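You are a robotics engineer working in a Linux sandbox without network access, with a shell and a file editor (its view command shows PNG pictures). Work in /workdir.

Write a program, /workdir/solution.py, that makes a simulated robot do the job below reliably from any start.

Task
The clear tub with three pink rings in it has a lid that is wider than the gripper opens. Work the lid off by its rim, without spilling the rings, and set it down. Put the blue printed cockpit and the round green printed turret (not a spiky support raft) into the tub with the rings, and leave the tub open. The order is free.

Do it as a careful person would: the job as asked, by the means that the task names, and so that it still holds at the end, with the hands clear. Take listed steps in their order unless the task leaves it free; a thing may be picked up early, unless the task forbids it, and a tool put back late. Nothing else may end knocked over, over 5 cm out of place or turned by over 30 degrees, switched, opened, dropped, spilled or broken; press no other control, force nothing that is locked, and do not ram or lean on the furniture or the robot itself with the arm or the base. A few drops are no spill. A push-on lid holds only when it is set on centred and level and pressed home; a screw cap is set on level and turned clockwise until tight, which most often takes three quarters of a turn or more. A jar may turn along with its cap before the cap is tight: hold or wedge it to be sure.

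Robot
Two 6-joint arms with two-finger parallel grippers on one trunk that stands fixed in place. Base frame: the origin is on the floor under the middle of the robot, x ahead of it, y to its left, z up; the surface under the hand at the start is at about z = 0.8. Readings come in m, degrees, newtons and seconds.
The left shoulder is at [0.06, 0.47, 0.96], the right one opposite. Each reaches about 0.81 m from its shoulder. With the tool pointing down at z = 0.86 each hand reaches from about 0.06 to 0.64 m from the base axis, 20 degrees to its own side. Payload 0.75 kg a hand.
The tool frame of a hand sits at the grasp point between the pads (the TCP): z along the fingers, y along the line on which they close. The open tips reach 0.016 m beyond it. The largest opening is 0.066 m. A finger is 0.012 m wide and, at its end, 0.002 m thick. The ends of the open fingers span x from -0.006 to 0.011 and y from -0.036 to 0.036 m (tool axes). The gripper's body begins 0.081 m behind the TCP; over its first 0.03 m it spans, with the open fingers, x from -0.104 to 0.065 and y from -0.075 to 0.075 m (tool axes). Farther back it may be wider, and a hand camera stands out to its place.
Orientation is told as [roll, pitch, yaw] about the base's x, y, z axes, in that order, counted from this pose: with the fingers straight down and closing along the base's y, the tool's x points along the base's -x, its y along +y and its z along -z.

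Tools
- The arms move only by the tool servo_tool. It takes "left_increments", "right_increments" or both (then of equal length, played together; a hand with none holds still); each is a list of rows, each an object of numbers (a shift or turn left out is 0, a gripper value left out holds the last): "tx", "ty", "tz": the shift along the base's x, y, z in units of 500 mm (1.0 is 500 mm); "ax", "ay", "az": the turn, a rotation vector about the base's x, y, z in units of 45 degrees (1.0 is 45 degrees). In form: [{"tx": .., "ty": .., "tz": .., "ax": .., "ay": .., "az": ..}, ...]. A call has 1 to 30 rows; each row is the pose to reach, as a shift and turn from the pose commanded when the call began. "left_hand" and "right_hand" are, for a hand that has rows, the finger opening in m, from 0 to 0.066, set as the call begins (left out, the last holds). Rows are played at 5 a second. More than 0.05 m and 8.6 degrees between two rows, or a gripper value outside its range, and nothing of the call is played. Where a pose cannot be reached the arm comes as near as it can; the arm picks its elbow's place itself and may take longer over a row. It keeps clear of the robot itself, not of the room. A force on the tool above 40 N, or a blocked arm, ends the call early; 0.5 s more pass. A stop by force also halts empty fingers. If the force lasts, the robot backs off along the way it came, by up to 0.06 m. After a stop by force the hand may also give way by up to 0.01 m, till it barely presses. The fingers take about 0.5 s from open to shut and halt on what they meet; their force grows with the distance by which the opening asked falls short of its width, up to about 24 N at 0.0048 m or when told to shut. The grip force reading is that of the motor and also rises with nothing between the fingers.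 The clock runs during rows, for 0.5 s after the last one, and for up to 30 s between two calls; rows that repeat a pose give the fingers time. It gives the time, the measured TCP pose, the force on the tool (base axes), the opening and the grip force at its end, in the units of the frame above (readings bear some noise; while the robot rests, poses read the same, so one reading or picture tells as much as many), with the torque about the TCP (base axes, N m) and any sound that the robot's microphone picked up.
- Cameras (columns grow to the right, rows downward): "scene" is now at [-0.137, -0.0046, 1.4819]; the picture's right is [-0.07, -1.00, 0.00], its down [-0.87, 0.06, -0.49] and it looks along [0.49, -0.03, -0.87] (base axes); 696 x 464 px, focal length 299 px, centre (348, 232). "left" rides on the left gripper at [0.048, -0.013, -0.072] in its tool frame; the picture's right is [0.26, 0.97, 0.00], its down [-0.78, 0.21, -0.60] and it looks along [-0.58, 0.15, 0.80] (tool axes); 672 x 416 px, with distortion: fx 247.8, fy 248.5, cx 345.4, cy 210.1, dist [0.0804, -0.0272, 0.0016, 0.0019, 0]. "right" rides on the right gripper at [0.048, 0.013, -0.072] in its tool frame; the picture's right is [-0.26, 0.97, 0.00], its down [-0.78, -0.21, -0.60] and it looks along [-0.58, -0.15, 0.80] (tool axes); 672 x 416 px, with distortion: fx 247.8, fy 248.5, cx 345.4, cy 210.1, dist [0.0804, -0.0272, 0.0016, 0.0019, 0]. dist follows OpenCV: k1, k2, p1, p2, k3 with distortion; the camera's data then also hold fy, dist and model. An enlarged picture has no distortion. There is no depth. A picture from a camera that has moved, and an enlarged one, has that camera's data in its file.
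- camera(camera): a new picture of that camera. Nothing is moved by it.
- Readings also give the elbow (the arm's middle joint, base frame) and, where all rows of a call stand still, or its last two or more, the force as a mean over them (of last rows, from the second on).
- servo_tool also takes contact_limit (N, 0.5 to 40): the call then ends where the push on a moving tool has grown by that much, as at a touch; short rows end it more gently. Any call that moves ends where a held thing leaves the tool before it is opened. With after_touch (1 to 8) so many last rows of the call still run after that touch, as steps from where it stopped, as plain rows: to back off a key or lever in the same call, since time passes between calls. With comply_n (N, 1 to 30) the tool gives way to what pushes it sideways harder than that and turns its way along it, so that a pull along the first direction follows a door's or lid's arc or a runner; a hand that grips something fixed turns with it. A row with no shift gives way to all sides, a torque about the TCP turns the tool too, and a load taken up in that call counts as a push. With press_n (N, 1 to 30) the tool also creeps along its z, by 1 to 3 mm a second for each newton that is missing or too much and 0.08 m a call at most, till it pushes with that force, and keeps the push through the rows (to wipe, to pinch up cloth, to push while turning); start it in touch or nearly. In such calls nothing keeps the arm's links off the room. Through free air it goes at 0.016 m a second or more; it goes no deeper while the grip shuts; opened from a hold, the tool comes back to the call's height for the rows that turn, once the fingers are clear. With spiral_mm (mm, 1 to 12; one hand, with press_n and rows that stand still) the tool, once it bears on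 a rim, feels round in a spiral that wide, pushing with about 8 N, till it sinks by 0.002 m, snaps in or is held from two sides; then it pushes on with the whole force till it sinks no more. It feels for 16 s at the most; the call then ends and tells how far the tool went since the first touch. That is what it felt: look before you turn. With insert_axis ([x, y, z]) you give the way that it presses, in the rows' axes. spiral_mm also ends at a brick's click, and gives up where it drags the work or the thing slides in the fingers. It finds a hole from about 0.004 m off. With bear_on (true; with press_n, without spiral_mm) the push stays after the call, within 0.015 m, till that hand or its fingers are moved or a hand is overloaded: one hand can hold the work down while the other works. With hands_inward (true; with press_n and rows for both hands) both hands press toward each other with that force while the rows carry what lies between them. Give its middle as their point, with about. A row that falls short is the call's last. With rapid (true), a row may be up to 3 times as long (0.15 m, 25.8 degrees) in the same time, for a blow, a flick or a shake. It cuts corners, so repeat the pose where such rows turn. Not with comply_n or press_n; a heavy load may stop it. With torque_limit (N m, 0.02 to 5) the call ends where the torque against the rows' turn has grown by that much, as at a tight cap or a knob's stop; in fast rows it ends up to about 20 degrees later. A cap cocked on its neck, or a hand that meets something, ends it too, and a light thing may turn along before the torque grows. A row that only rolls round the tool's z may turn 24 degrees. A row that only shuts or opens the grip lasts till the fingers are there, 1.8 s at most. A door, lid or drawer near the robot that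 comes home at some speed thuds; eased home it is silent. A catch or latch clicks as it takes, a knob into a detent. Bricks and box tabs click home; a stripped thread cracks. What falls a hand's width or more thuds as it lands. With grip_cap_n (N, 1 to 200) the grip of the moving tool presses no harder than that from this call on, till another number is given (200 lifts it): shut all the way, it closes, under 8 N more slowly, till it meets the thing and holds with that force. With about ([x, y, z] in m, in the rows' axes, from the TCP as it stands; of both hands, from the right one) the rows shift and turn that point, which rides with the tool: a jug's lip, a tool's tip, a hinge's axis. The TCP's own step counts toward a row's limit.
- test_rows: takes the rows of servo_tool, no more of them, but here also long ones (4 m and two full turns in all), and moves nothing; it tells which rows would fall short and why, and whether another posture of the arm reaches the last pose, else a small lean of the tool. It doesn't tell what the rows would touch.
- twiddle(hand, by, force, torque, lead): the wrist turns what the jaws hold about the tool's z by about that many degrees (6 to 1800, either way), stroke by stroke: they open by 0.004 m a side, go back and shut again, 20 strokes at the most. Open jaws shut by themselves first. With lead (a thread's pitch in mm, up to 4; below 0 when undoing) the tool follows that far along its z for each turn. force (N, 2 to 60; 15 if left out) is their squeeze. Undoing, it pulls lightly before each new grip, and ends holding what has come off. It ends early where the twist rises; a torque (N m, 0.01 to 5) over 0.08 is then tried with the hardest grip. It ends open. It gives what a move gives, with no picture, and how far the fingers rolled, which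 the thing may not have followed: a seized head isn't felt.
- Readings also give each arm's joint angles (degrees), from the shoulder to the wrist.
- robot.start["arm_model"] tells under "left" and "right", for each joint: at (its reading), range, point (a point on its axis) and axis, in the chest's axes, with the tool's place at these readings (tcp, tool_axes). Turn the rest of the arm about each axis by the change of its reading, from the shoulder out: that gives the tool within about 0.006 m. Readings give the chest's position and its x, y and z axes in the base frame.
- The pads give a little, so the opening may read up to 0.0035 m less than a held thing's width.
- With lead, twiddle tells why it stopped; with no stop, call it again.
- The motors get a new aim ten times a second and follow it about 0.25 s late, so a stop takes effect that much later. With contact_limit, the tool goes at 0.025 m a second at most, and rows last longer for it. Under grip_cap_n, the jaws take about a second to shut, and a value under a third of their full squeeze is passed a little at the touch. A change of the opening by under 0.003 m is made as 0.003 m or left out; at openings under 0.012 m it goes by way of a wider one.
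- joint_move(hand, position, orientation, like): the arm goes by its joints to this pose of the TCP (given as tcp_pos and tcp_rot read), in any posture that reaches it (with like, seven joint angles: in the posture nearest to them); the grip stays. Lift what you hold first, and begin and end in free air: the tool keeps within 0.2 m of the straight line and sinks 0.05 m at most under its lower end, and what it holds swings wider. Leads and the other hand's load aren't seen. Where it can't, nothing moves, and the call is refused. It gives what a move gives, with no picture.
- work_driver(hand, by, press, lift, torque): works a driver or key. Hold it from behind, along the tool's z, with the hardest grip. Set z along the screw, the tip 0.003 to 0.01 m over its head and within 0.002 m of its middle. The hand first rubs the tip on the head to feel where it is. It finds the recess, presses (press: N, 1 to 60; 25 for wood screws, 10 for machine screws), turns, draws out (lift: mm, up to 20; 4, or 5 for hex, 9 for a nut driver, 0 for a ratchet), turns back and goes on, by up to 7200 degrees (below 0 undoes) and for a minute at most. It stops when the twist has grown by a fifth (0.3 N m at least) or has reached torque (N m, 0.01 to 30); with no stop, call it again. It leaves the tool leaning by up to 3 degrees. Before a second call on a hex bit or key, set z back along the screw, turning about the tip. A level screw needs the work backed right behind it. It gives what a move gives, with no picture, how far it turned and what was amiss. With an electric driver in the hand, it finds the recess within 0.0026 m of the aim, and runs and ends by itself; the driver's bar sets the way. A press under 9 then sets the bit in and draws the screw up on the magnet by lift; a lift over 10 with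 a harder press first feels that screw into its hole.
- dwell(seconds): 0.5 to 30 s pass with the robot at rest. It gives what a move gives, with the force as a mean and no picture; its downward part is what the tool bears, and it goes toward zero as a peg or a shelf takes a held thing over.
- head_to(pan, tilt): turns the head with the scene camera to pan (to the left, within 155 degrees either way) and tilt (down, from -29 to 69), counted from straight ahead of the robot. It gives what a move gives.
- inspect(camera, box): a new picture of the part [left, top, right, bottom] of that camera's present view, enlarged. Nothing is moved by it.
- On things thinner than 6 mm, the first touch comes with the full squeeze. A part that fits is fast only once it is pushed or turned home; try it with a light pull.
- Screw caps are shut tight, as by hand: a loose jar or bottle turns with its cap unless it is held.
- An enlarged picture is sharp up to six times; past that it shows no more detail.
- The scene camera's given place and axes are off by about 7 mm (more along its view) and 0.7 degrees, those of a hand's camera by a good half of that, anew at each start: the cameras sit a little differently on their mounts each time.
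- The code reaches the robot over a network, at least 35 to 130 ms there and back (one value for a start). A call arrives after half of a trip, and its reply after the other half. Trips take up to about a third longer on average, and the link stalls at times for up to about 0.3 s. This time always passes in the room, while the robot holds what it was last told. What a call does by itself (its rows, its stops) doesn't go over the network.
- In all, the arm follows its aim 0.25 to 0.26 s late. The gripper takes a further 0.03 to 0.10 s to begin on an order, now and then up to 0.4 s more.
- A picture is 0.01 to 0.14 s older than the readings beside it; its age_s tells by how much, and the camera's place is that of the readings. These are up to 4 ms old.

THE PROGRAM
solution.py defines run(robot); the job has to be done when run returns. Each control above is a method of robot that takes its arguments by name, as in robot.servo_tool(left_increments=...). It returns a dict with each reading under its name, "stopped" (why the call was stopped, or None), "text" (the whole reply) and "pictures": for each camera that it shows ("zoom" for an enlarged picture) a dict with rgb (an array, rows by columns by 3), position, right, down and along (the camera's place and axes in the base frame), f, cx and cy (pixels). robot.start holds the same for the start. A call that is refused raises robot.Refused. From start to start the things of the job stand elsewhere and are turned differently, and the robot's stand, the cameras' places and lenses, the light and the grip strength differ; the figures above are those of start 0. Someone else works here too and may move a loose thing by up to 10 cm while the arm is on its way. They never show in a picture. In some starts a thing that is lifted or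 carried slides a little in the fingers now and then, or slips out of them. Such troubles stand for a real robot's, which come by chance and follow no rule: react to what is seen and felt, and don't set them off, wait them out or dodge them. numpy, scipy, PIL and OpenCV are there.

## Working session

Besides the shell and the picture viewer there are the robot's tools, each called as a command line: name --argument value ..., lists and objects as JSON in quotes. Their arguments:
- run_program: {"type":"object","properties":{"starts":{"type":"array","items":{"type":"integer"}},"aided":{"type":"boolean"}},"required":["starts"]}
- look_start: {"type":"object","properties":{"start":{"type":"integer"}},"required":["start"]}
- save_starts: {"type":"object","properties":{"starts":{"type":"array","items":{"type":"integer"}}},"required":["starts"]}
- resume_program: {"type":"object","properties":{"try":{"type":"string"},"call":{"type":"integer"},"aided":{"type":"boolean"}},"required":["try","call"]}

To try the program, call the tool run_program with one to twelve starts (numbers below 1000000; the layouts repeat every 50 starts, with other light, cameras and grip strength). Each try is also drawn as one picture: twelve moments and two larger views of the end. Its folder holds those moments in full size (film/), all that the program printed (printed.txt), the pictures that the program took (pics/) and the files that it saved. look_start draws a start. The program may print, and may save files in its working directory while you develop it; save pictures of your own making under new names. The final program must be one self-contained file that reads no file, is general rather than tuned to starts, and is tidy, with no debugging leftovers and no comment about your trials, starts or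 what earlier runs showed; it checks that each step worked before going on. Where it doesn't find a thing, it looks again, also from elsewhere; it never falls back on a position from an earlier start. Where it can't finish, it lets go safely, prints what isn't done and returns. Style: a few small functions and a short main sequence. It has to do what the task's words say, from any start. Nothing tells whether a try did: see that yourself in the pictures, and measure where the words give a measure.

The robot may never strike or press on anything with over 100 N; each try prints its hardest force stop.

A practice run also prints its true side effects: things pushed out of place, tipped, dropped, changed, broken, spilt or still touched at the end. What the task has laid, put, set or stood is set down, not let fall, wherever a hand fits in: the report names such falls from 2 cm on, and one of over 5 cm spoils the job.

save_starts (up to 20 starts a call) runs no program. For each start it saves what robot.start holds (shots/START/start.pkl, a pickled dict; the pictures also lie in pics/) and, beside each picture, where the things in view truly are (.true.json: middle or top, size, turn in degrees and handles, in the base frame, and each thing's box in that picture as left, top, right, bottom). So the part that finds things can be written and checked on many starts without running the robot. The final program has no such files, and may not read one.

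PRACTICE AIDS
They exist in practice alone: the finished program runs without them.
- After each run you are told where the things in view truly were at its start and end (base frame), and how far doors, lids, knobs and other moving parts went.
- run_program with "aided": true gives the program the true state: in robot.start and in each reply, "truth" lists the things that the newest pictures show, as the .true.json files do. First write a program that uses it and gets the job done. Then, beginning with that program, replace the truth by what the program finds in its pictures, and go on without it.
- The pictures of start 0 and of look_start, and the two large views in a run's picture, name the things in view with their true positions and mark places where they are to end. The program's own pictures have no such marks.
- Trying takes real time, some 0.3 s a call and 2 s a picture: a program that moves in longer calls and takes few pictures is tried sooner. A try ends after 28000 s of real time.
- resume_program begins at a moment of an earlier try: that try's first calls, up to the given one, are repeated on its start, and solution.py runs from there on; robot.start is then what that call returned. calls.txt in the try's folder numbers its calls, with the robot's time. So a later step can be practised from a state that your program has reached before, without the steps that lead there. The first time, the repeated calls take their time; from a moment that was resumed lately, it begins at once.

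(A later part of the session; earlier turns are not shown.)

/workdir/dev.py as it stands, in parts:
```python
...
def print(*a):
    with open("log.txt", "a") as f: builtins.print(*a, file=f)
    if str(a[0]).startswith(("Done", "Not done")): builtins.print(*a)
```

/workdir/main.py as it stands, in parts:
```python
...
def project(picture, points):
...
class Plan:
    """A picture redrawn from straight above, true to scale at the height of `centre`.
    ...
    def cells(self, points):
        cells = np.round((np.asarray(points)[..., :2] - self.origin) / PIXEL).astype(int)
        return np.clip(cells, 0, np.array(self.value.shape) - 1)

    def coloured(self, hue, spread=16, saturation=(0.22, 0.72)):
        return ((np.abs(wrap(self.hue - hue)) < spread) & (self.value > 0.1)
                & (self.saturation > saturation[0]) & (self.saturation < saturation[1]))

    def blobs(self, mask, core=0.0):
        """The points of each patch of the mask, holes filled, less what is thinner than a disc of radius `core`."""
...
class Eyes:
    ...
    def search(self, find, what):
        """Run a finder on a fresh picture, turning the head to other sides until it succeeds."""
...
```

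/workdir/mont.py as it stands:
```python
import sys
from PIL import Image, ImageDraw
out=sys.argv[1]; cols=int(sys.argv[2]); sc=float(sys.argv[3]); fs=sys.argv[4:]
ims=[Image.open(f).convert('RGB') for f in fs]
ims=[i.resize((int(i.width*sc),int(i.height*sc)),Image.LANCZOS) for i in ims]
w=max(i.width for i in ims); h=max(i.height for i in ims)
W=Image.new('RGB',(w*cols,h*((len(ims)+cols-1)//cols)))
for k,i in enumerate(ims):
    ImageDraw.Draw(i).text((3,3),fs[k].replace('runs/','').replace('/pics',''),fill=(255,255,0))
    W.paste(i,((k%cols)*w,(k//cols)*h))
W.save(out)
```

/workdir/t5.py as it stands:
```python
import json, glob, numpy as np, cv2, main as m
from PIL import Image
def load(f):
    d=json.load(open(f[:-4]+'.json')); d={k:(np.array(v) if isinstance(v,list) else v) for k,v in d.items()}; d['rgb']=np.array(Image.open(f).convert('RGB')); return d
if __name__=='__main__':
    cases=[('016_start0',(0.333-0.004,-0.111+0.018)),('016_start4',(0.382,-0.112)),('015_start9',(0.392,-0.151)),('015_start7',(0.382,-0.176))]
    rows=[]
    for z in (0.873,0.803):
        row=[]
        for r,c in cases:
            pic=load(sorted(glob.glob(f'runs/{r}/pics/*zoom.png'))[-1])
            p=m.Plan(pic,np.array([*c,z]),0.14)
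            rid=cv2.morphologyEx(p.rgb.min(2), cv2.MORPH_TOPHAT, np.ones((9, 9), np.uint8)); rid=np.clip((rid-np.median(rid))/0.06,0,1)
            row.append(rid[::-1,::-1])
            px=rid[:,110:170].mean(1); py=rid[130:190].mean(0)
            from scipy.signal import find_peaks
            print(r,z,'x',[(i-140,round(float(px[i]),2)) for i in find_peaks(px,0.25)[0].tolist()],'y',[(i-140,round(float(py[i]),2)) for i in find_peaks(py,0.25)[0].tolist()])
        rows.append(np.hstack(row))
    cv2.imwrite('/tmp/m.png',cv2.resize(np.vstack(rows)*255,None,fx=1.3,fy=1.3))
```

```bash
cd /workdir && cat dev.py mk.sh sum.sh t11.py; ls; ls runs | tail -30
```

```text
DEV = {"last": {}}
def log(arm, r):
    s = arm.side
    ex = [l for l in r["text"].split("\n") if not l.startswith(("left_", "right_", "chest", "head", "time")) and "joints allow" not in l and "stops so far" not in l]
    print("#", s[0], r["time"], r[s + "_tcp_pos"], r[s + "_tcp_rot"], "F", r[s + "_contact_force"], "w", r[s + "_grip_width"], r[s + "_grasp_force"], "J", [round(j) for j in r[s + "_joint angles"]])
    for l in ex: print("   >>", r["time"], l[:230])
def truth(r):
    out = []
    for t in r.get("truth", []):
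        if t["name"] in ("print tub", "print tub lid", "printed turret", "printed cockpit"):
            key = (t["name"], round(t["size"][0], 3)); val = (t["centre"], t["yaw"], t.get("tilt"))
            if DEV["last"].get(key) != val: out.append((t["name"][-7:], *val))
            DEV["last"][key] = val
    if out: print("      TRUE", out)
def peek(arm, tub):
    if "truth" in arm.robot.start:
        r = arm.robot.camera(camera="scene"); truth(r)
import builtins
def print(*a):
    with open("log.txt", "a") as f: builtins.print(*a, file=f)
    if str(a[0]).startswith(("Done", "Not done")): builtins.print(*a)
cat /workdir/main.py /workdir/dev.py > /workdir/solution.py
python - "$@" <<'PY'
import re,sys
for d in sys.argv[1:]:
    out=[d[4:]]
    for l in open(f'/workdir/runs/{d}/log.txt').read().split('\n'):
        t=re.sub(r'\s+',' ',l.strip()); t=re.sub(r'array\(|np.float\d+\(|Seen\(pos=','',t); t=re.sub(r'(\d\.\d{3})\d+',r'\1',t)
        if t.startswith(('#','TRUE','A ','lid place','tips','now','part ','tub ','blob','clamped','in tub','CAL')) or not t or 'out of reach' in t: continue
        if t.startswith('hand sees'): t='sees '+(t[t.rindex('['):] if '[' in t else 'NONE'); t=re.sub(r' -?0\.\d* ?\]',']',t)
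        if t.startswith('touch'): t='t='+t.split()[-1]
        if t.startswith('popped'): t=' '.join(t.split()[:4])
        if t.startswith(('rings','LID')): t=re.sub(r'\[[^\[]*\]\), yaw.*score=','s=',t)
        if t.startswith('>>'): t=t[:110] if 'heard' not in t else t.split('heard:')[1]
        t=t.replace('GRASP','\n G').replace('right','r').replace('left','l').replace('green turret','tur').replace('blue cockpit','coc').replace('width ','w=')
        if t.startswith('Done'): t='DONE'
        out.append(t.replace('0.0','.0'))
    print(' '.join(out))
PY
import re, glob, sys, numpy as np, cv2, main as m, pickle
from t5 import load
from scipy.spatial.transform import Rotation as R
m.print=lambda *a:None
def face_on(pic, part, near):
    ray=near-pic['position']; dist=np.linalg.norm(ray)
    Q=R.align_vectors([[0,0,-1]],[ray/dist])[0].as_matrix()
    p2=dict(pic, position=np.array([0,0,dist]), **{k:Q@pic[k] for k in ('right','down','along')})
    plan=m.Plan(p2,np.zeros(3),0.06)
    bl=plan.blobs(plan.coloured(part.hue),0.004)
    if not bl: return None
    b=min(bl,key=lambda b:np.linalg.norm(b.mean(0)))
    return len(b)*1e-6, Q.T@np.append(b.mean(0),-dist)
rows=[]
for run in sorted(glob.glob('runs/023_*')):
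    L=open(run+'/log.txt').read()
    pics={s:sorted(glob.glob(f'{run}/pics/*_{s}.png'))[1:] for s in('left','right')}
    for blk in L.split('GRASP ')[1:]:
        side=blk.split()[0]; part=m.PARTS[blk.split()[1]=='green']; lean=int(blk.split('\n')[0].split()[-2])
        sees=re.findall(r'hand sees Seen\(pos=array\(\[(.*?)\]',blk); t=re.search(r'touch \w+ \[.*\] (\S+)',blk)
        n=blk.count('hand sees')+(t is not None); ps=[pics[side].pop(0) for _ in range(n)]
        if t is None: continue
        felt=float(t[1]); near=np.array(eval(sees[-1])); near[2]=m.TABLE+0.012+felt
        out=[]
        for f in ps:
            pic=load(f); r=face_on(pic,part,near)
            if r is None: out.append((np.nan,)*4); continue
            a,ray=r; k=(near[2]-pic['position'][2])/ray[2]
            out.append((np.degrees(np.arcsin(-ray[2]/np.linalg.norm(ray))),a*k*k*1e6,*(pic['position']+k*ray-near)[:2]))
        rows.append((part.name[-6:],lean,run[14:],side[0],felt,out))
for r in sorted(rows,key=lambda r:r[:2]):
    if r[1]>=8 or hash(r[2])%3==0: print(r[0],r[1],r[2],r[3],f"{r[4]*1000:.0f}",' | '.join(f"e{o[0]:.0f} A{o[1]:.0f} ({o[2]*1000:.0f},{o[3]*1000:.0f})" for o in r[5]))
pickle.dump(rows,open('/tmp/rows.pkl','wb'))
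base.py
dev.py
e1.py
e10.py
e2.py
e3.py
e4.py
e5.py
e6.py
e7.py
e8.py
e9.py
ik.py
last.sh
lid.sh
main.py
main_019.py
mk.sh
mont.py
pics
pnp.py
runs
see.py
shots
show.sh
solution.py
start0
sum.sh
t1.py
t10.py
t11.py
t2.py
t3.py
t4.py
t5.py
t6.py
t7.py
t8.py
t9.py
tab.py
tab2.py
x1.py
x2.py
x3.py
019_start5
019_start6
019_start7
019_start8
020_start3
021_start4
022_start0
022_start1
022_start12
022_start13
022_start14
022_start15
022_start16
022_start18
022_start3
022_start4
022_start5
022_start8
023_start13
023_start3
023_start55
023_start57
023_start58
023_start59
023_start60
023_start63
023_start64
023_start67
023_start69
023_start8
```

```bash
cd /workdir && ./sum.sh $(ls runs | grep ^023); cat t5.py; cat tab2.py; python tab2.py 2>/dev/null | head -60
```

```text
start13  pop popped True toe 4.5  snap  pop popped True toe 1.5 rings [-.015 .014] s=0.305)) LID 0.319 [.004 .016 0. ] 2.5 None 
 G l coc -.012 [0.557 .07 ] 20 -107 sees [-.008 .010] sees [-.002 -.001] t=-.002 miss .004 .000 w=.029 put l .019 
 G r coc -.012 [0.321 .01 ] 0 119 sees [-.025 .012] sees [ .003 -.008] t=.002 miss -.001 -.003 w=.031 over tub 0.33 [0. 0.] .0 put r .006 
 G l tur -.021 [0.618 .045] 40 -37 sees [-.024 .001] sees [ .002 -.006] t=.001 miss .019 .004 w=.026 put l -.001 Not done: I cannot see the open tub
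start3  pop popped True toe 4.5  snap popped False toe 1.5  pop popped True toe 7.5 rings [-.021 .012] None LID 0.388 [-.003 .008 0. ] 0.5 s=0.205)) 
 G l coc .012 [0.253 0.178] 4 17 sees [-.007 -.016] sees [-.001 -.000] t=.000 miss -.000 .000 w=.030 put l .002 
 G r coc .006 [0.278 .084] 4 -68 sees [-.011 -.011] sees [-.001 .000] t=.000 miss -.000 .002 w=.030 over tub 0.28 [0. 0.] .0 put r .007 
 G l tur .008 [0.482 0.151] 12 -126 sees [-.010 -.018] sees [-.001 .000] t=.000 miss .002 .000 w=.034 put l .007 
 G r tur .007 [0.282 .083] 4 -52 sees [-.014 -.014] sees [-.000 0.] t=-.000 miss .000 .003 w=.035 over tub 0.3 [-.001 0. ] 1.5 put r .011 DONE
start55  pop popped True toe 4.5 rings [-.02 .009] s=0.273)) LID 0.438 [.001 .005 0. ] 2.0 None 
 G r coc .019 [ 0.375 -.012] 0 101 sees [-.010 .009] sees [ .000 -.001] t=.001 miss .001 -.002 w=.031 over tub 0.32 [-.001 0. ] -0.5 put r .007 
 G l tur .02 [0.408 0.109] 0 -46 sees [-.004 .004] sees [-.000 -.000] t=.000 miss .001 -.001 w=.037 put l .001 
 G r tur .019 [ 0.323 -.018] 0 15 sees [-.011 .005] sees [ .002 -.001] t=.001 miss .004 -.003 w=.035 over tub 0.3 [0. 0.] .0 put r .011 DONE
start57  pop popped True toe 4.5 rings [-.02 .008] s=0.269)) LID 0.372 [-.002 .009 0. ] 0.5 None 
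 G l tur .019 [0.454 0.13 ] 0 -26 sees [.022 .006] sees [-0. -.006] t=.001 miss .003 -.001 w=.035 put l .000 
 G r tur .013 [ 0.294 -.029] 4 92 sees [.016 .006] sees [-.000 -.001] t=-.001 miss .003 .001 w=.036 over tub 0.28 [0. 0.] .0 put r .004 
 G l coc -.005 [0.254 0.136] 4 -28 sees [.027 .011] sees [-.002 -.005] t=.000 miss .001 -.004 w=.030 put l .003 
 G r coc .013 [ 0.295 -.022] 0 110 sees [.016 .006] sees [-.000 -.002] t=-.000 miss .004 .001 w=.030 over tub 0.28 [-.001 0. ] 0.5 put r .003 DONE
start58  pop popped True toe 4.5 rings [-.019 .012] None LID 0.355 [.007 .014 0. ] -1.0 None 
 G l coc .019 [0.352 0.16 ] 0 -124 sees [ .002 -.002] sees [-.001 .000] t=.002 miss .000 -.003 w=.030 put l .004 
 G r coc .017 [ 0.314 -.029] 0 115 sees [-.017 .015] sees [ .004 -.004] t=.005 miss -.003 -.004 w=.031 over tub 0.26 [0. .001] .0 put r .010 
 G r tur -.029 [0.567 .005] 36 43 sees [.011 .011] sees [.004 .001] >> 200.2 stopped in row 1 (r hand): the force on the tool passed its limit at 40 N (the readings are from  t=.008 miss .006 -.017 >> 204.1 stopped in row 1 (r hand): the force on the tool passed its limit at 40 N (the readings are from  w=.023 
 G r tur -.017 [0.55 .013] 40 45 sees [.017 .008] sees [.005 .006] t=.009 miss .007 -.007 >> 233.7 stopped in row 1 (r hand): the force on the tool passed its limit at 40 N (the readings are from  w=.0 
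 G r tur -.015 [0.544 .009] 32 79 sees [-.000 .013] sees [ .002 -.001] t=.007 miss -.001 -.000 w=.0 
 G r tur -.002 [ 0.529 -.026] 32 -19 sees [-.017 .001] sees [ .004 -.002] t=-.007 miss None .0 >> 287.3 stopped in row 1 (r hand): the force on the tool passed its limit at 40 N (the readings are from  w=.038 over tub 0.26 [-.001 -.001] 0.5 put r .006 
 G r tur -.008 [ 0.553 -.02 ] 36 -3 sees [-.019 -.000] sees [ .001 -.002] t=-.005 miss None .0 w=.0 
 G r tur -.030 [ 0.562 -.015] 36 132 sees [-.005 .004] sees [ .001 -.002] t=.004 miss -.000 .001 w=.0 
 G r tur -.033 [ 0.573 -.011] 36 107 sees [-.003 .007] sees [ .001 -.001] t=.005 miss -.001 -.000 w=.0 
 G r tur -.031 [ 0.573 -.029] 32 -62 sees [.001 .000] sees [ .002 -.003] >> 393.0 stopped in row 1 (r hand): the force on the tool passed its limit at 40 N (the readings are from  t=.003 miss .014 .002 >> 398.7 stopped in row 1 (r hand): the force on the tool passed its limit at 40 N (the readings are from  w=.0 Not done: the parts are not both in the tub
start59  pop popped True toe 4.5 rings [-.019 .01 ] s=0.313)) LID 0.422 [.001 .008 0. ] -0.5 s=0.202)) 
 G r tur .011 [0.349 .021] 0 -1 sees [-.001 -.000] sees [ .001 -.000] t=.002 miss .003 -.001 w=.035 over tub 0.33 [0. 0.] .0 put r .003 
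 G l coc .018 [0.432 .038] 0 3 sees [-.003 -.007] sees [-.000 0.] t=-.000 miss .000 .001 w=.030 put l -.001 
 G r coc .014 [0.316 .022] 0 -59 sees [-.001 -.004] sees [.000 0.] t=.002 miss .001 -.000 w=.030 over tub 0.31 [-.001 0. ] .0 put r .004 DONE
start60  pop popped True toe 4.5 rings [-.017 .009] s=0.251)) LID 0.413 [-.009 .009 0. ] .0 None 
 G r coc -.007 [0.329 .08 ] 20 105 sees [ .005 -.021] sees [-.000 .000] t=-.001 miss .007 .002 w=.030 over tub 0.27 [0. 0.] .0 put r .015 
 G r tur -.016 [ 0.55 -.043] 20 41 sees [ .005 -.013] sees [.000 .001] t=.002 miss -.001 .001 w=.036 over tub 0.28 [-.001 -.002] .0 put r .011 DONE
start63  pop popped True toe 4.5 rings [-.017 .007] s=0.303)) LID 0.324 [0. .018 0. ] .0 None 
 G l coc -.012 [0.537 .07 ] 16 -104 sees [.015 .009] sees [-.001 .001] t=-.002 miss .004 -.002 w=.030 put l .010 
 G r coc -.005 [0.323 .019] 0 117 sees [-.001 .009] sees [ .002 -.004] t=.005 miss -.008 .000 w=.031 over tub 0.35 [0. 0.] .0 put r .009 
 G l tur -.022 [0.597 .045] 40 -38 sees [-.001 .002] sees [-.000 -.002] t=.001 miss .009 .001 w=.033 put l .014 
 G r tur -.005 [0.302 .028] 0 4 sees [-.004 .004] sees [ .002 -.003] t=.006 miss .001 -.003 w=.035 over tub 0.33 [0. 0.] .0 put r .009 DONE
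start64  pop popped True toe 4.5 rings [-.021 .009] s=0.274)) LID 0.406 [.001 .011 0. ] -1.5 None 
 G r tur -.002 [ 0.435 -.03 ] 0 65 sees [.006 .010] sees [ .002 -.002] t=.005 miss .000 -.002 w=.036 over tub 0.34 [0. .001] .0 put r .011 
 G l coc -.002 [0.216 0.189] 16 14 sees [.009 .005] sees [-.000 -.000] t=.000 miss -.001 .001 w=.031 put l .013 
 G r coc .018 [0.271 .019] 0 -73 sees [.000 .005] sees [ .002 -.001] t=.006 miss .001 .000 w=.031 over tub 0.38 [0. 0.] 1.0 put r .012 DONE
start67  pop popped True toe 4.5 rings [-.019 .013] s=0.237)) LID 0.382 [-.002 .008 0. ] -0.5 None 
 G l coc .019 [0.369 0.19 ] 0 -85 sees [-.001 -.007] sees [-.000 .000] t=-.000 miss .000 .001 w=.030 put l -.000 
 G r coc .008 [0.305 .024] 4 -70 sees [-.001 -.021] sees [.001 .000] t=-.001 miss .002 .003 w=.031 over tub 0.29 [0. .001] .0 put r .005 
 G l tur .016 [0.406 .009] 4 -83 sees [-.002 -.007] sees [-.000 -.000] t=-.000 miss .003 .002 w=.036 put l -.000 
 G r tur .013 [0.305 .025] 0 19 sees [ .000 -.022] sees [.001 .000] t=-.000 miss .004 .000 w=.036 over tub 0.32 [-.001 .001] .0 put r .003 DONE
start69  pop popped True toe 4.5 rings [-.021 .008] s=0.228)) LID 0.339 [0. .01 0. ] 2.0 None 
 G r coc .010 [ 0.341 -.049] 16 66 sees [-.002 .018] sees [.000 .000] t=.001 miss .000 .000 w=.031 over tub 0.28 [0. 0.] -0.5 put r .008 
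 G l tur .02 [0.408 0.122] 0 -45 sees [.012 .024] sees [-.002 -.002] t=.001 miss .003 -.001 w=.035 put l .001 
 G r tur .019 [ 0.31 -.028] 0 16 sees [-.001 .022] sees [ .001 -.000] t=.003 miss .003 -.001 w=.036 over tub 0.28 [0. 0.] .0 put r .004 DONE
start8  pop popped True toe 4.5 rings [-.021 .011] s=0.201)) LID 0.410 [.009 .015 0. ] -0.5 None 
 G l coc .019 [0.345 0.166] 0 -123 sees [ .009 -.006] sees [-.001 .001] t=.001 miss .001 -.003 w=.031 put l .003 
 G r coc .016 [ 0.31 -.027] 0 -65 sees [-.008 .003] sees [ .003 -.003] t=.006 miss .001 .004 w=.031 over tub 0.27 [-.001 0. ] .0 put r .017 
 G r tur -.03 [0.559 .012] 40 44 sees [ .018 -.008] sees [.010 .008] >> 213.4 stopped in row 1 (r hand): the force on the tool passed its limit at 40 N (the readings are from  t=.008 miss -.003 -.011 w=.031 >> 229.6 stopped in row 2 (r hand): the force on the tool passed its limit at 40 N (the readings are from  over tub 0.35 [0. 0.] .0 >> 240.1 stopped in row 9 (r hand): the held thing l the tool; the commanded pose is now the measured o put r .009 DONE
import json, glob, numpy as np, cv2, main as m
from PIL import Image
def load(f):
    d=json.load(open(f[:-4]+'.json')); d={k:(np.array(v) if isinstance(v,list) else v) for k,v in d.items()}; d['rgb']=np.array(Image.open(f).convert('RGB')); return d
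if __name__=='__main__':
    cases=[('016_start0',(0.333-0.004,-0.111+0.018)),('016_start4',(0.382,-0.112)),('015_start9',(0.392,-0.151)),('015_start7',(0.382,-0.176))]
    rows=[]
    for z in (0.873,0.803):
        row=[]
        for r,c in cases:
            pic=load(sorted(glob.glob(f'runs/{r}/pics/*zoom.png'))[-1])
            p=m.Plan(pic,np.array([*c,z]),0.14)
            rid=cv2.morphologyEx(p.rgb.min(2), cv2.MORPH_TOPHAT, np.ones((9, 9), np.uint8)); rid=np.clip((rid-np.median(rid))/0.06,0,1)
            row.append(rid[::-1,::-1])
            px=rid[:,110:170].mean(1); py=rid[130:190].mean(0)
            from scipy.signal import find_peaks
            print(r,z,'x',[(i-140,round(float(px[i]),2)) for i in find_peaks(px,0.25)[0].tolist()],'y',[(i-140,round(float(py[i]),2)) for i in find_peaks(py,0.25)[0].tolist()])
        rows.append(np.hstack(row))
    cv2.imwrite('/tmp/m.png',cv2.resize(np.vstack(rows)*255,None,fx=1.3,fy=1.3))
import json,glob,numpy as np
for s in range(20):
    T={}
    for f in glob.glob(f'shots/{s}/pics/*.true.json'):
        d=json.load(open(f)); d=d if isinstance(d,list) else d.get('things',d)
        for t in d: T[(t['name'],tuple(t['centre']))]=t
    T=list(T.values())
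    tub=np.array([t for t in T if t['name']=='print tub'][0]['centre'])
    o=[]
    for t in T:
        c=np.array(t['centre'])
        if t['name'] in('printed turret','printed cockpit') and c[2]<0.8135+0.001*(t['name']=='printed turret') and not (abs(c[0]-tub[0]-0.24)<0.003 and abs(c[1]-tub[1]-0.41)<0.003):
            o.append((t['name'][8:11],c[:2].round(3).tolist(),(c-tub)[:2].round(3).tolist(),t['yaw'],'L%.2f R%.2f'%(np.hypot(c[0]-.06,c[1]-.47),np.hypot(c[0]-.06,c[1]+.47))))
    print(s,tub[:2],sorted(o))
    if s==1:
        for t in T: print('    ',t['name'],(np.array(t['centre'])-[tub[0],tub[1],0]).round(3),t['size'],t['yaw'],t['foot_top_z'])
0 [ 0.33 -0.1 ] [('coc', [0.375, 0.044], [0.045, 0.144], -170.0, 'L0.53 R0.60'), ('tur', [0.401, 0.211], [0.071, 0.311], -140.0, 'L0.43 R0.76')]
1 [ 0.33 -0.2 ] [('coc', [0.328, 0.091], [-0.002, 0.291], -130.0, 'L0.46 R0.62'), ('tur', [0.423, 0.075], [0.093, 0.275], 180.0, 'L0.54 R0.65')]
     print tub [0.    0.    0.836] [0.189, 0.154, 0.072] -90.0 [0.8, 0.872]
     printed cockpit [-0.002  0.291  0.812] [0.032, 0.053, 0.024] -130.0 [0.8, 0.824]
     printed turret [0.093 0.275 0.814] [0.038, 0.037, 0.029] 180.0 [0.8, 0.829]
     print tub lid [0.   0.   0.87] [0.205, 0.17, 0.011] -90.0 [0.864, 0.875]
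     printed collar [-0.037 -0.001  0.825] [0.046, 0.044, 0.029] -91.0 [0.803, 0.847]
     printed collar [-0.036  0.051  0.825] [0.046, 0.044, 0.029] -91.0 [0.803, 0.847]
     printed collar [-0.037 -0.053  0.825] [0.046, 0.044, 0.029] -91.0 [0.803, 0.847]
     support raft [0.155 0.305 0.81 ] [0.05, 0.028, 0.02] -110.0 [0.8, 0.82]
     turret print [0.26  0.232 0.921] [0.042, 0.044, 0.037] -90.0 [0.902, 0.939]
     cockpit print [0.26  0.17  0.918] [0.042, 0.044, 0.031] -90.0 [0.902, 0.933]
     loaded build plate [0.26  0.2   0.856] [0.132, 0.08, 0.092] -90.0 [0.81, 0.902]
     printed cockpit [0.24  0.41  0.814] [0.03, 0.048, 0.022] -70.0 [0.803, 0.825]
     plastic scraper [0.218 0.041 0.803] [0.112, 0.048, 0.006] -15.0 [0.8, 0.806]
     printed hull [ 0.22  -0.13   0.815] [0.13, 0.078, 0.03] -90.0 [0.8, 0.83]
     steel parts tray [0.24 0.45 0.81] [0.192, 0.132, 0.02] -88.0 [0.8, 0.82]
     support raft [ 0.155 -0.225  0.812] [0.05, 0.028, 0.024] -50.0 [0.8, 0.824]
2 [ 0.38 -0.15] [('coc', [0.381, 0.054], [0.001, 0.204], 29.0, 'L0.53 R0.61'), ('tur', [0.418, 0.213], [0.038, 0.363], 50.0, 'L0.44 R0.77')]
3 [ 0.33 -0.1 ] [('coc', [0.245, 0.162], [-0.085, 0.262], -73.0, 'L0.36 R0.66'), ('tur', [0.466, 0.134], [0.136, 0.234], 128.0, 'L0.53 R0.73')]
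4 [ 0.38 -0.1 ] [('coc', [0.345, 0.037], [-0.035, 0.137], -180.0, 'L0.52 R0.58'), ('tur', [0.491, 0.271], [0.111, 0.371], 19.0, 'L0.47 R0.86')]
5 [ 0.38 -0.2 ] [('coc', [0.365, -0.005], [-0.015, 0.195], -169.0, 'L0.56 R0.56'), ('tur', [0.397, 0.114], [0.017, 0.314], -174.0, 'L0.49 R0.67')]
6 [ 0.43 -0.15] [('coc', [0.347, 0.07], [-0.083, 0.22], 85.0, 'L0.49 R0.61'), ('tur', [0.385, 0.162], [-0.045, 0.312], 78.0, 'L0.45 R0.71')]
7 [ 0.38 -0.2 ] [('coc', [0.274, 0.133], [-0.106, 0.333], 63.0, 'L0.40 R0.64'), ('tur', [0.471, 0.124], [0.091, 0.324], 72.0, 'L0.54 R0.72')]
8 [ 0.38 -0.2 ] [('coc', [0.352, 0.168], [-0.028, 0.368], -38.0, 'L0.42 R0.70'), ('tur', [0.562, 0.015], [0.182, 0.215], -23.0, 'L0.68 R0.70')]
9 [ 0.38 -0.15] [('coc', [0.429, 0.038], [0.049, 0.188], -86.0, 'L0.57 R0.63'), ('tur', [0.344, 0.021], [-0.036, 0.171], -38.0, 'L0.53 R0.57')]
10 [ 0.43 -0.2 ] [('coc', [0.336, 0.071], [-0.094, 0.271], -162.0, 'L0.49 R0.61'), ('tur', [0.557, -0.052], [0.127, 0.148], -82.0, 'L0.72 R0.65')]
11 [ 0.33 -0.2 ] [('coc', [0.377, 0.183], [0.047, 0.383], -128.0, 'L0.43 R0.73'), ('tur', [0.418, -0.027], [0.088, 0.173], 63.0, 'L0.61 R0.57')]
12 [ 0.38 -0.15] [('coc', [0.331, 0.171], [-0.049, 0.321], 83.0, 'L0.40 R0.70'), ('tur', [0.455, 0.218], [0.075, 0.368], -94.0, 'L0.47 R0.79')]
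13 [ 0.43 -0.1 ] [('coc', [0.546, 0.071], [0.116, 0.171], 169.0, 'L0.63 R0.73'), ('tur', [0.603, 0.046], [0.173, 0.146], 112.0, 'L0.69 R0.75')]
14 [ 0.33 -0.15] [('coc', [0.224, 0.191], [-0.106, 0.341], -75.0, 'L0.32 R0.68'), ('tur', [0.447, -0.026], [0.117, 0.124], -137.0, 'L0.63 R0.59')]
15 [ 0.33 -0.2 ] [('coc', [0.386, 0.148], [0.056, 0.348], 174.0, 'L0.46 R0.70'), ('tur', [0.387, -0.003], [0.057, 0.197], 112.0, 'L0.58 R0.57')]
16 [ 0.38 -0.15] [('coc', [0.274, 0.18], [-0.106, 0.33], -35.0, 'L0.36 R0.68'), ('tur', [0.365, 0.166], [-0.015, 0.316], -99.0, 'L0.43 R0.71')]
17 [ 0.38 -0.15] [('coc', [0.367, 0.182], [-0.013, 0.332], -173.0, 'L0.42 R0.72'), ('tur', [0.401, 0.002], [0.021, 0.152], 48.0, 'L0.58 R0.58')]
18 [ 0.38 -0.2 ] [('coc', [0.382, 0.082], [0.002, 0.282], -177.0, 'L0.50 R0.64'), ('tur', [0.442, -0.056], [0.062, 0.144], 116.0, 'L0.65 R0.56')]
19 [ 0.38 -0.2 ] [('coc', [0.346, -0.049], [-0.034, 0.151], -27.0, 'L0.59 R0.51'), ('tur', [0.412, 0.142], [0.032, 0.342], -45.0, 'L0.48 R0.71')]
```

```bash
cd /workdir && python t11.py; ls runs/023_start58 runs/023_start58/pics | head -80; ls shots
```

```text
ockpit 0 59 l -1 e75 A1615 (-0,0) | e69 A1548 (-1,0) | e59 A1466 (-4,1)
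ockpit 0 59 r 2 e72 A1639 (-1,2) | e69 A1610 (-1,2) | e60 A1546 (-1,4)
ockpit 0 63 r 5 e70 A1534 (-2,0) | e70 A1443 (1,-4) | e63 A1286 (6,-10)
ockpit 0 67 l -0 e71 A1493 (1,0) | e69 A1389 (-0,1) | e59 A1279 (-1,3)
ockpit 4 67 r -2 e69 A1593 (-2,-0) | e72 A1584 (-1,1) | e62 A1463 (3,4)
ockpit 16 63 l -2 e61 A1406 (2,-1) | e58 A1264 (1,0) | e48 A1126 (-0,1)
ockpit 16 64 l 0 e75 A1495 (-0,0) | e76 A1438 (-0,-0) | e69 A1320 (-3,-2)
ockpit 16 69 r 1 e85 A1676 (-1,-1) | e85 A1681 (-0,-0) | e75 A1602 (-1,-1)
ockpit 20 13 l -2 e62 A1403 (3,2) | e53 A1321 (0,0) | e46 A1221 (1,-1)
ockpit 20 60 r -1 e60 A1419 (1,-1) | e49 A1323 (1,-3) | e38 A1128 (1,-3)
turret 0 59 r 2 e73 A1012 (-4,1) | e69 A1044 (-4,1) | e59 A1119 (-3,0)
turret 0 63 r 7 e75 A978 (-5,4) | e68 A938 (-5,1) | e59 A823 (-4,-2)
turret 0 67 r -0 e72 A1031 (-2,0) | e68 A1047 (-2,-1) | e58 A1000 (-0,0)
turret 4 67 l -1 e68 A1002 (1,2) | e65 A1014 (-0,2) | e55 A961 (-1,4)
turret 12 3 l 0 e71 A1015 (1,2) | e73 A999 (-0,2) | e64 A995 (-1,2)
turret 20 60 r 3 e54 A907 (-8,-5) | e49 A873 (-8,-5) | e41 A819 (-10,-4)
turret 32 58 r 8 e42 A1042 (-13,-13) | e41 A1040 (-13,-15) | e36 A1017 (-10,-18)
turret 32 58 r -7 e48 A1066 (-5,3) | e39 A1008 (-1,0) | e26 A1005 (12,-4)
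turret 32 58 r 3 e64 A1170 (-7,2) | e65 A1184 (-5,-0) | e58 A1216 (-2,-3)
turret 36 58 r 8 e36 A1013 (-22,-16) | e35 A1038 (-22,-16) | e27 A930 (-23,-19)
turret 36 58 r -6 e43 A992 (-4,3) | e33 A869 (-3,0) | e19 A866 (11,-2)
turret 36 58 r 4 e50 A1050 (-5,-6) | e50 A1025 (-4,-10) | e47 A1058 (-1,-12)
turret 36 58 r 5 e44 A1049 (-8,-11) | e43 A1027 (-8,-13) | e39 A995 (-6,-15)
turret 40 13 l 2 e38 A856 (-12,13) | e29 A768 (-17,10) | e22 A531 (-23,11)
turret 40 58 r 9 e32 A996 (-29,-25) | e31 A1006 (-28,-23) | e27 A956 (-29,-24)
turret 40 63 l 1 e35 A817 (-11,9) | e30 A728 (-15,9) | e23 A470 (-23,12)
turret 40 8 r 9 e33 A826 (-33,-23) | e29 A812 (-27,-22) | e26 A626 (-34,-23)
runs/023_start58:
calls.txt
film
film.png
log.txt
pics
printed.txt
solution.py

runs/023_start58/pics:
000_left.json
000_left.png
000_right.json
000_right.png
000_scene.json
000_scene.png
002_scene.json
002_scene.png
005_scene.json
005_scene.png
006_zoom.json
006_zoom.png
007_scene.json
007_scene.png
008_zoom.json
008_zoom.png
014_zoom.json
014_zoom.png
023_zoom.json
023_zoom.png
024_zoom.json
024_zoom.png
055_zoom.json
055_zoom.png
064_zoom.json
064_zoom.png
085_scene.json
085_scene.png
087_scene.json
087_scene.png
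088_scene.json
088_scene.png
089_zoom.json
089_zoom.png
091_scene.json
091_scene.png
093_scene.json
093_scene.png
095_scene.json
095_scene.png
098_scene.json
098_scene.png
100_scene.json
100_scene.png
102_scene.json
102_scene.png
105_scene.json
105_scene.png
106_zoom.json
106_zoom.png
107_zoom.json
107_zoom.png
108_scene.json
108_scene.png
109_zoom.json
109_zoom.png
110_zoom.json
110_zoom.png
111_scene.json
111_scene.png
112_zoom.json
112_zoom.png
113_scene.json
113_scene.png
114_zoom.json
114_zoom.png
115_zoom.json
115_zoom.png
123_left.json
123_left.png
0
1
10
11
12
13
14
15
16
17
18
19
2
3
4
5
6
7
8
9
```

```bash
cd /workdir && ls runs/023_start58/pics | grep -E "right.png|zoom.png" | tr '\n' ' '; python - <<'E'
from PIL import Image
ims=[Image.open(f'/workdir/shots/{s}/pics/000_scene.png').crop((130,20,560,330)).resize((860,620),Image.LANCZOS) for s in (8,13)]
o=Image.new('RGB',(1720,620)); [o.paste(im,(860*i,0)) for i,im in enumerate(ims)]; o.save('/tmp/a.png')
E
```

```text
000_right.png 006_zoom.png 008_zoom.png 014_zoom.png 023_zoom.png 024_zoom.png 055_zoom.png 064_zoom.png 089_zoom.png 106_zoom.png 107_zoom.png 109_zoom.png 110_zoom.png 112_zoom.png 114_zoom.png 115_zoom.png 153_zoom.png 154_zoom.png 156_zoom.png 158_zoom.png 159_zoom.png 163_right.png 165_right.png 171_right.png 179_zoom.png 191_zoom.png 192_zoom.png 194_zoom.png 195_zoom.png 199_right.png 202_right.png 208_right.png 218_zoom.png 219_zoom.png 221_zoom.png 222_zoom.png 226_right.png 229_right.png 235_right.png 246_zoom.png 247_zoom.png 249_zoom.png 250_zoom.png 254_right.png 257_right.png 263_right.png 271_zoom.png 272_zoom.png 274_zoom.png 275_zoom.png 279_right.png 283_right.png 288_right.png 298_zoom.png 309_zoom.png 310_zoom.png 312_zoom.png 313_zoom.png 317_right.png 321_right.png 326_right.png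 335_zoom.png 336_zoom.png 338_zoom.png 339_zoom.png 343_right.png 346_right.png 351_right.png 359_zoom.png 360_zoom.png 362_zoom.png 363_zoom.png 367_right.png 370_right.png 375_right.png 383_zoom.png 384_zoom.png 386_zoom.png 387_zoom.png 391_right.png 394_right.png 399_right.png 
```

View /tmp/a.png

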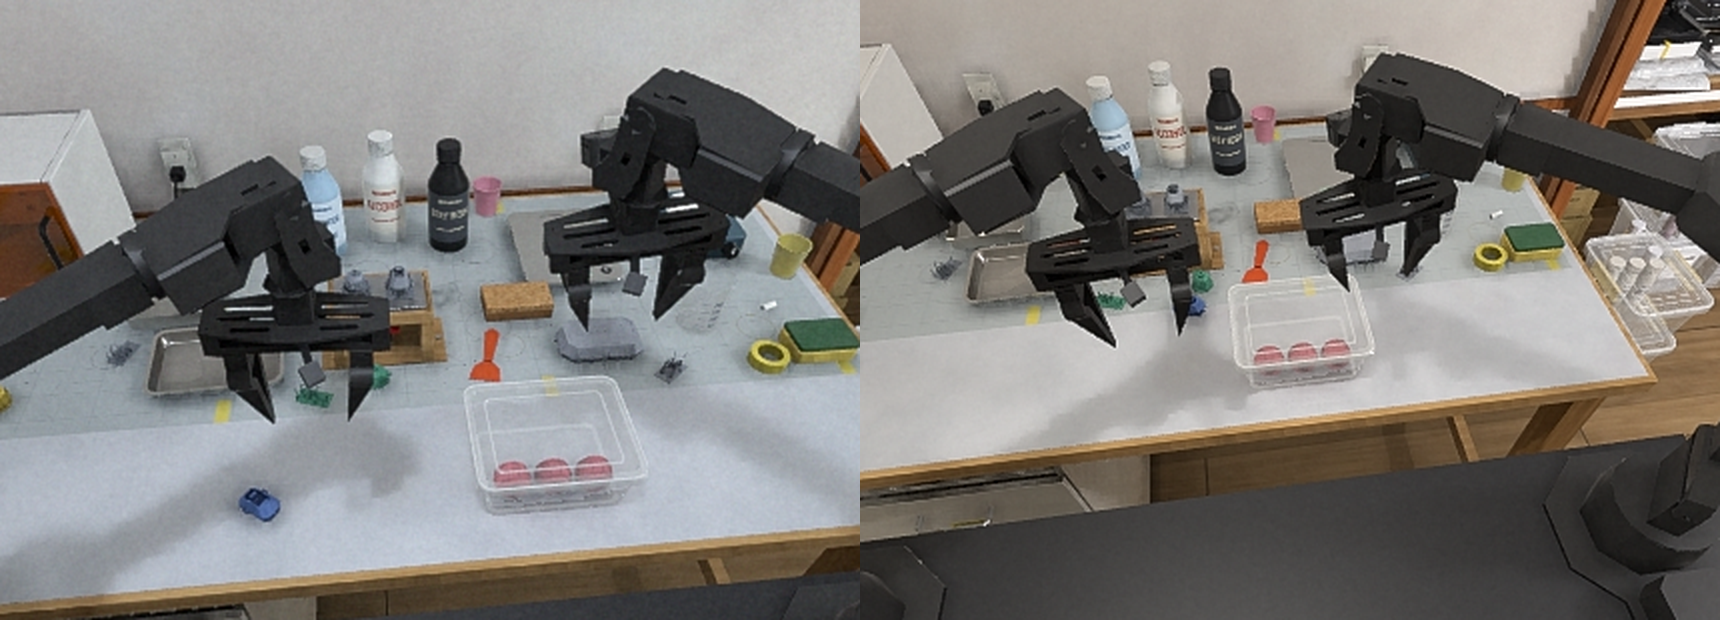

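```bash
cd /workdir && cd runs/023_start58/pics && python ../../../mont.py /tmp/a.png 3 0.85 199_right.png 202_right.png 208_right.png 226_right.png 229_right.png 235_right.png 195_zoom.png 194_zoom.png 191_zoom.png
```

```text
(no output)
```

View /tmp/a.png

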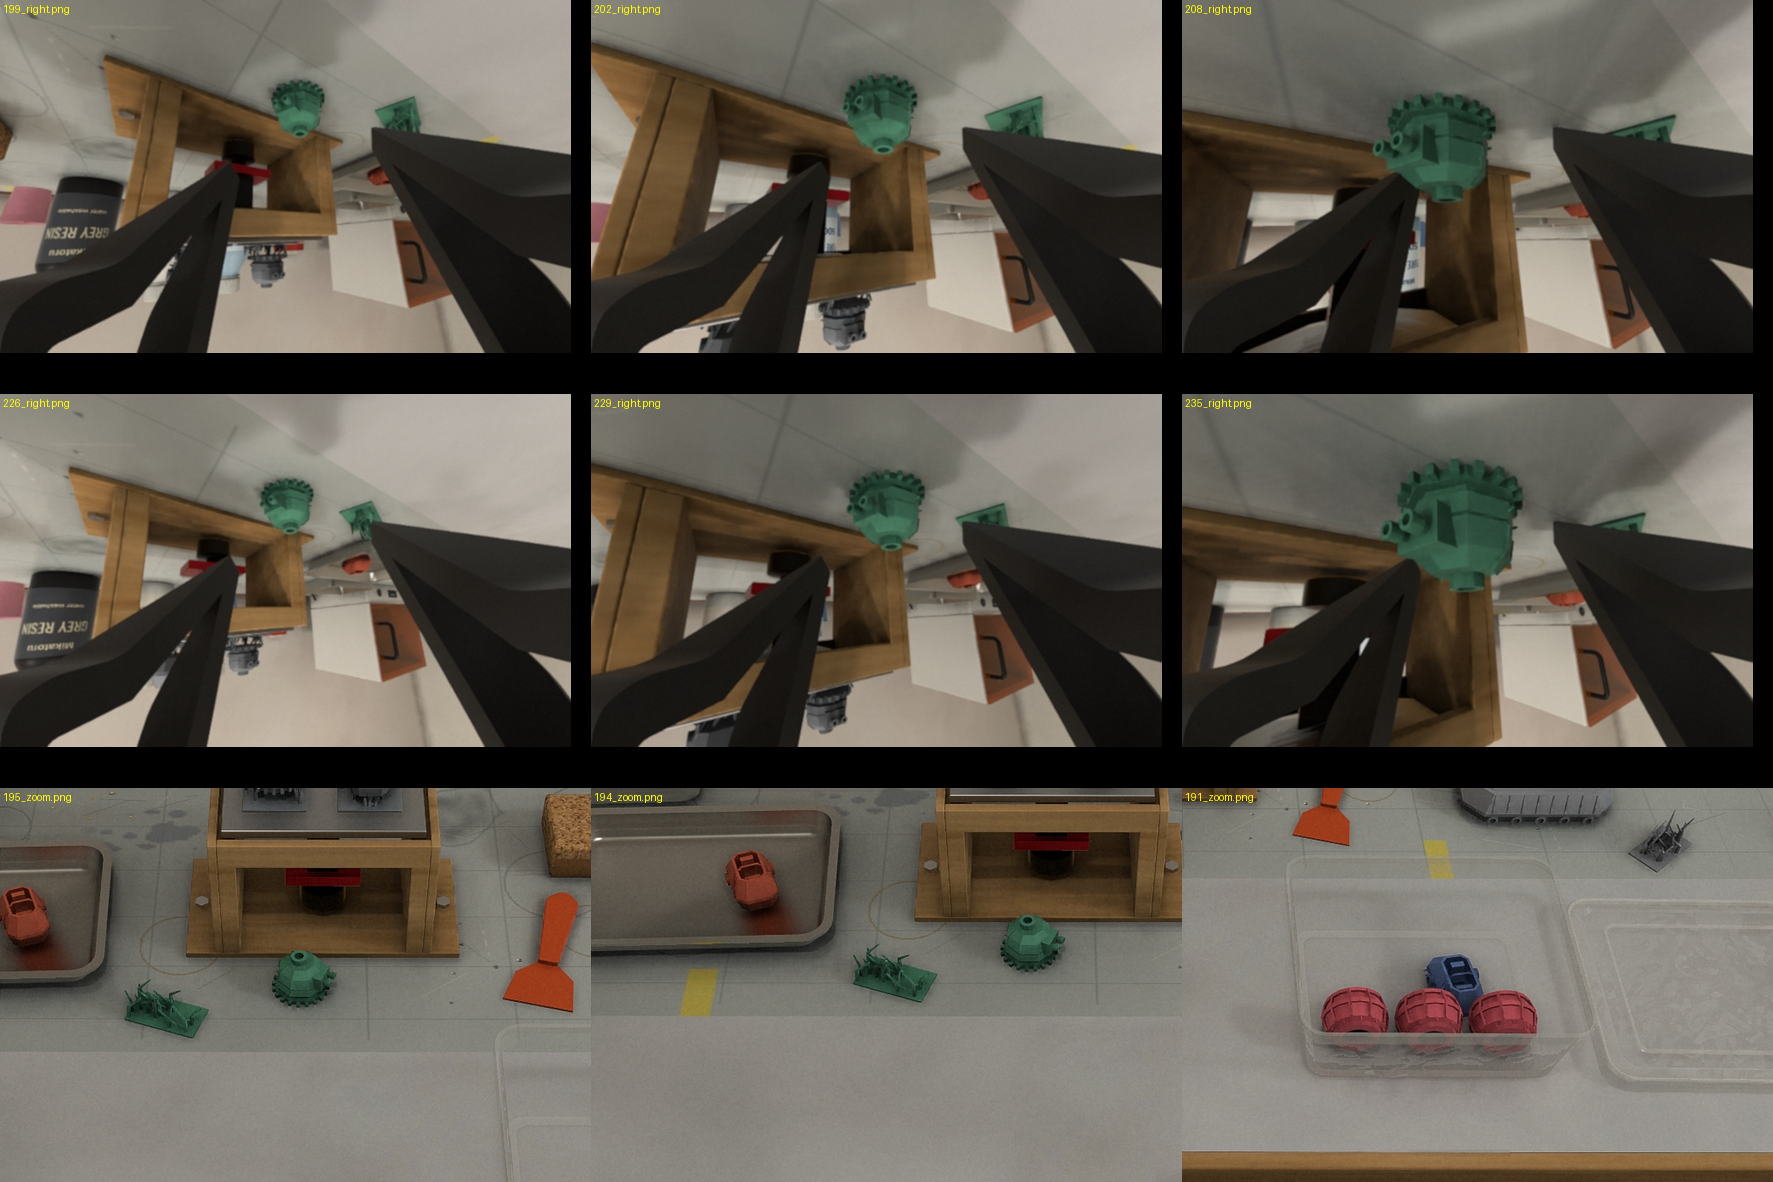

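```bash
cd /workdir && cat > t12.py <<'E'
import re, glob, sys, json, numpy as np, cv2, main as m, pickle
from t5 import load
from scipy.spatial.transform import Rotation as R
from multiprocessing import Pool
m.print=lambda *a:None
def layout(s):
    T={}
    for f in glob.glob(f'shots/{s%50}/pics/*.true.json'):
        d=json.load(open(f)); d=d if isinstance(d,list) else d.get('things',d)
        for t in d: T[(t['name'],tuple(t['centre']))]=t
    T=list(T.values())
    return np.array([t for t in T if t['name']=='print tub'][0]['centre'])
TUBS={s:layout(s) for s in range(20)}
def feats(pic, part, near, half=0.06):
    ray=near-pic['position']; dist=np.linalg.norm(ray)
    Q=R.align_vectors([[0,0,-1]],[ray/dist])[0].as_matrix()
    p2=dict(pic, position=np.array([0,0,dist]), **{k:Q@pic[k] for k in ('right','down','along')})
    plan=m.Plan(p2,np.zeros(3),half)
    bl=plan.blobs(plan.coloured(part.hue),0.006)
    if not bl: return None
    b=min(bl,key=lambda b:np.linalg.norm(b.mean(0)))
    mask=np.zeros(plan.value.shape,np.uint8); mask[tuple(plan.cells(b).T)]=1
    rad=cv2.distanceTransform(np.pad(mask,1),cv2.DIST_L2,5).max()
    r=Q.T@np.append(b.mean(0),-dist); k=(near[2]-pic['position'][2])/r[2]
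    # touches the border of the picture?
    P=np.column_stack([b,np.zeros(len(b))]); c,rw=m.project(p2,P); h,w=pic['rgb'].shape[:2]
    cut=(c.min()<4 or rw.min()<4 or c.max()>w-4 or rw.max()>h-4)
    ev=np.sqrt(np.linalg.eigvalsh(np.cov(b.T)))*1000*k
    fill=plan.coloured(part.hue)[mask>0].mean()
    return dict(pos=pic['position']+k*r, area=len(b)*k*k, rad=rad*k, e=np.degrees(np.arcsin(-r[2]/np.linalg.norm(r))), cut=cut, ev=ev, fill=fill, img=(np.clip(plan.rgb,0,1)*255).astype(np.uint8), mask=mask)
def work(f):
    s=int(re.search(r'start(\d+)',f)[1])%50
    if s>=20: return []
    tub=TUBS[s]; pic=load(f); out=[]
    plan=m.Plan(pic,[0.42,0.1,0.812],np.array([0.27,0.3]))
    for part in m.PARTS:
        for b in plan.blobs(plan.coloured(part.hue),0.006):
            near=np.append(b.mean(0),0.812)
            if len(b)>6000: continue
            rel=near[:2]-tub[:2]
            if abs(rel[0])<0.09 and abs(rel[1])<0.1: continue
            r=feats(pic,part,near)
            if r is None: continue
            r=feats(pic,part,r['pos'])
            if r is None or r['cut']: continue
            raft=np.linalg.norm(r['pos'][:2]-tub[:2]-[0.155,0.305])<0.035
            r.update(f=f,name='raft' if raft and part.round else part.name[-6:],cam=f[-8:-4]); out.append(r)
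    return out
if __name__=='__main__':
    fs=[f for r in ('017','018','019','022','023') for k in ('zoom','left','right') for f in sorted(glob.glob(f'runs/{r}_*/pics/*_{k}.png')) if '/000_' not in f]
    print(len(fs))
    with Pool(8) as p: rows=sum(p.map(work,fs,8),[])
    pickle.dump(rows,open('/tmp/rows12.pkl','wb')); print(len(rows))
E
nproc; time python t12.py
```

```text
2
1569
1522
real	1m53.729s
user	3m28.496s
sys	0m15.914s
```

```bash
cd /workdir && cat > /tmp/p.py <<'E'
import pickle,numpy as np
import matplotlib; matplotlib.use('Agg'); import matplotlib.pyplot as plt
rows=pickle.load(open('/tmp/rows12.pkl','rb'))
fig,ax=plt.subplots(2,3,figsize=(17,10))
for j,z in enumerate((True,False)):
  for n,c in (('turret','g'),('raft','r'),('ockpit','b')):
    R=[r for r in rows if r['name']==n and (r['cam']=='zoom')==z]
    ax[j,0].plot([r['area'] for r in R],[r['rad'] for r in R],c+'.',ms=3)
    ax[j,1].plot([r['e'] for r in R],[r['rad'] for r in R],c+'.',ms=3)
    ax[j,2].plot([r['ev'][0]/r['ev'][1] for r in R],[np.pi*r['rad']**2/r['area'] for r in R],c+'.',ms=3)
  ax[j,0].set_xlim(0,2200)
plt.tight_layout(); plt.savefig('/tmp/a.png',dpi=90)
E
python /tmp/p.py
```

```text
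Traceback (most recent call last):
  File "/tmp/p.py", line 2, in <module>
    import matplotlib; matplotlib.use('Agg'); import matplotlib.pyplot as plt
    ^^^^^^^^^^^^^^^^^
ModuleNotFoundError: No module named 'matplotlib'
```

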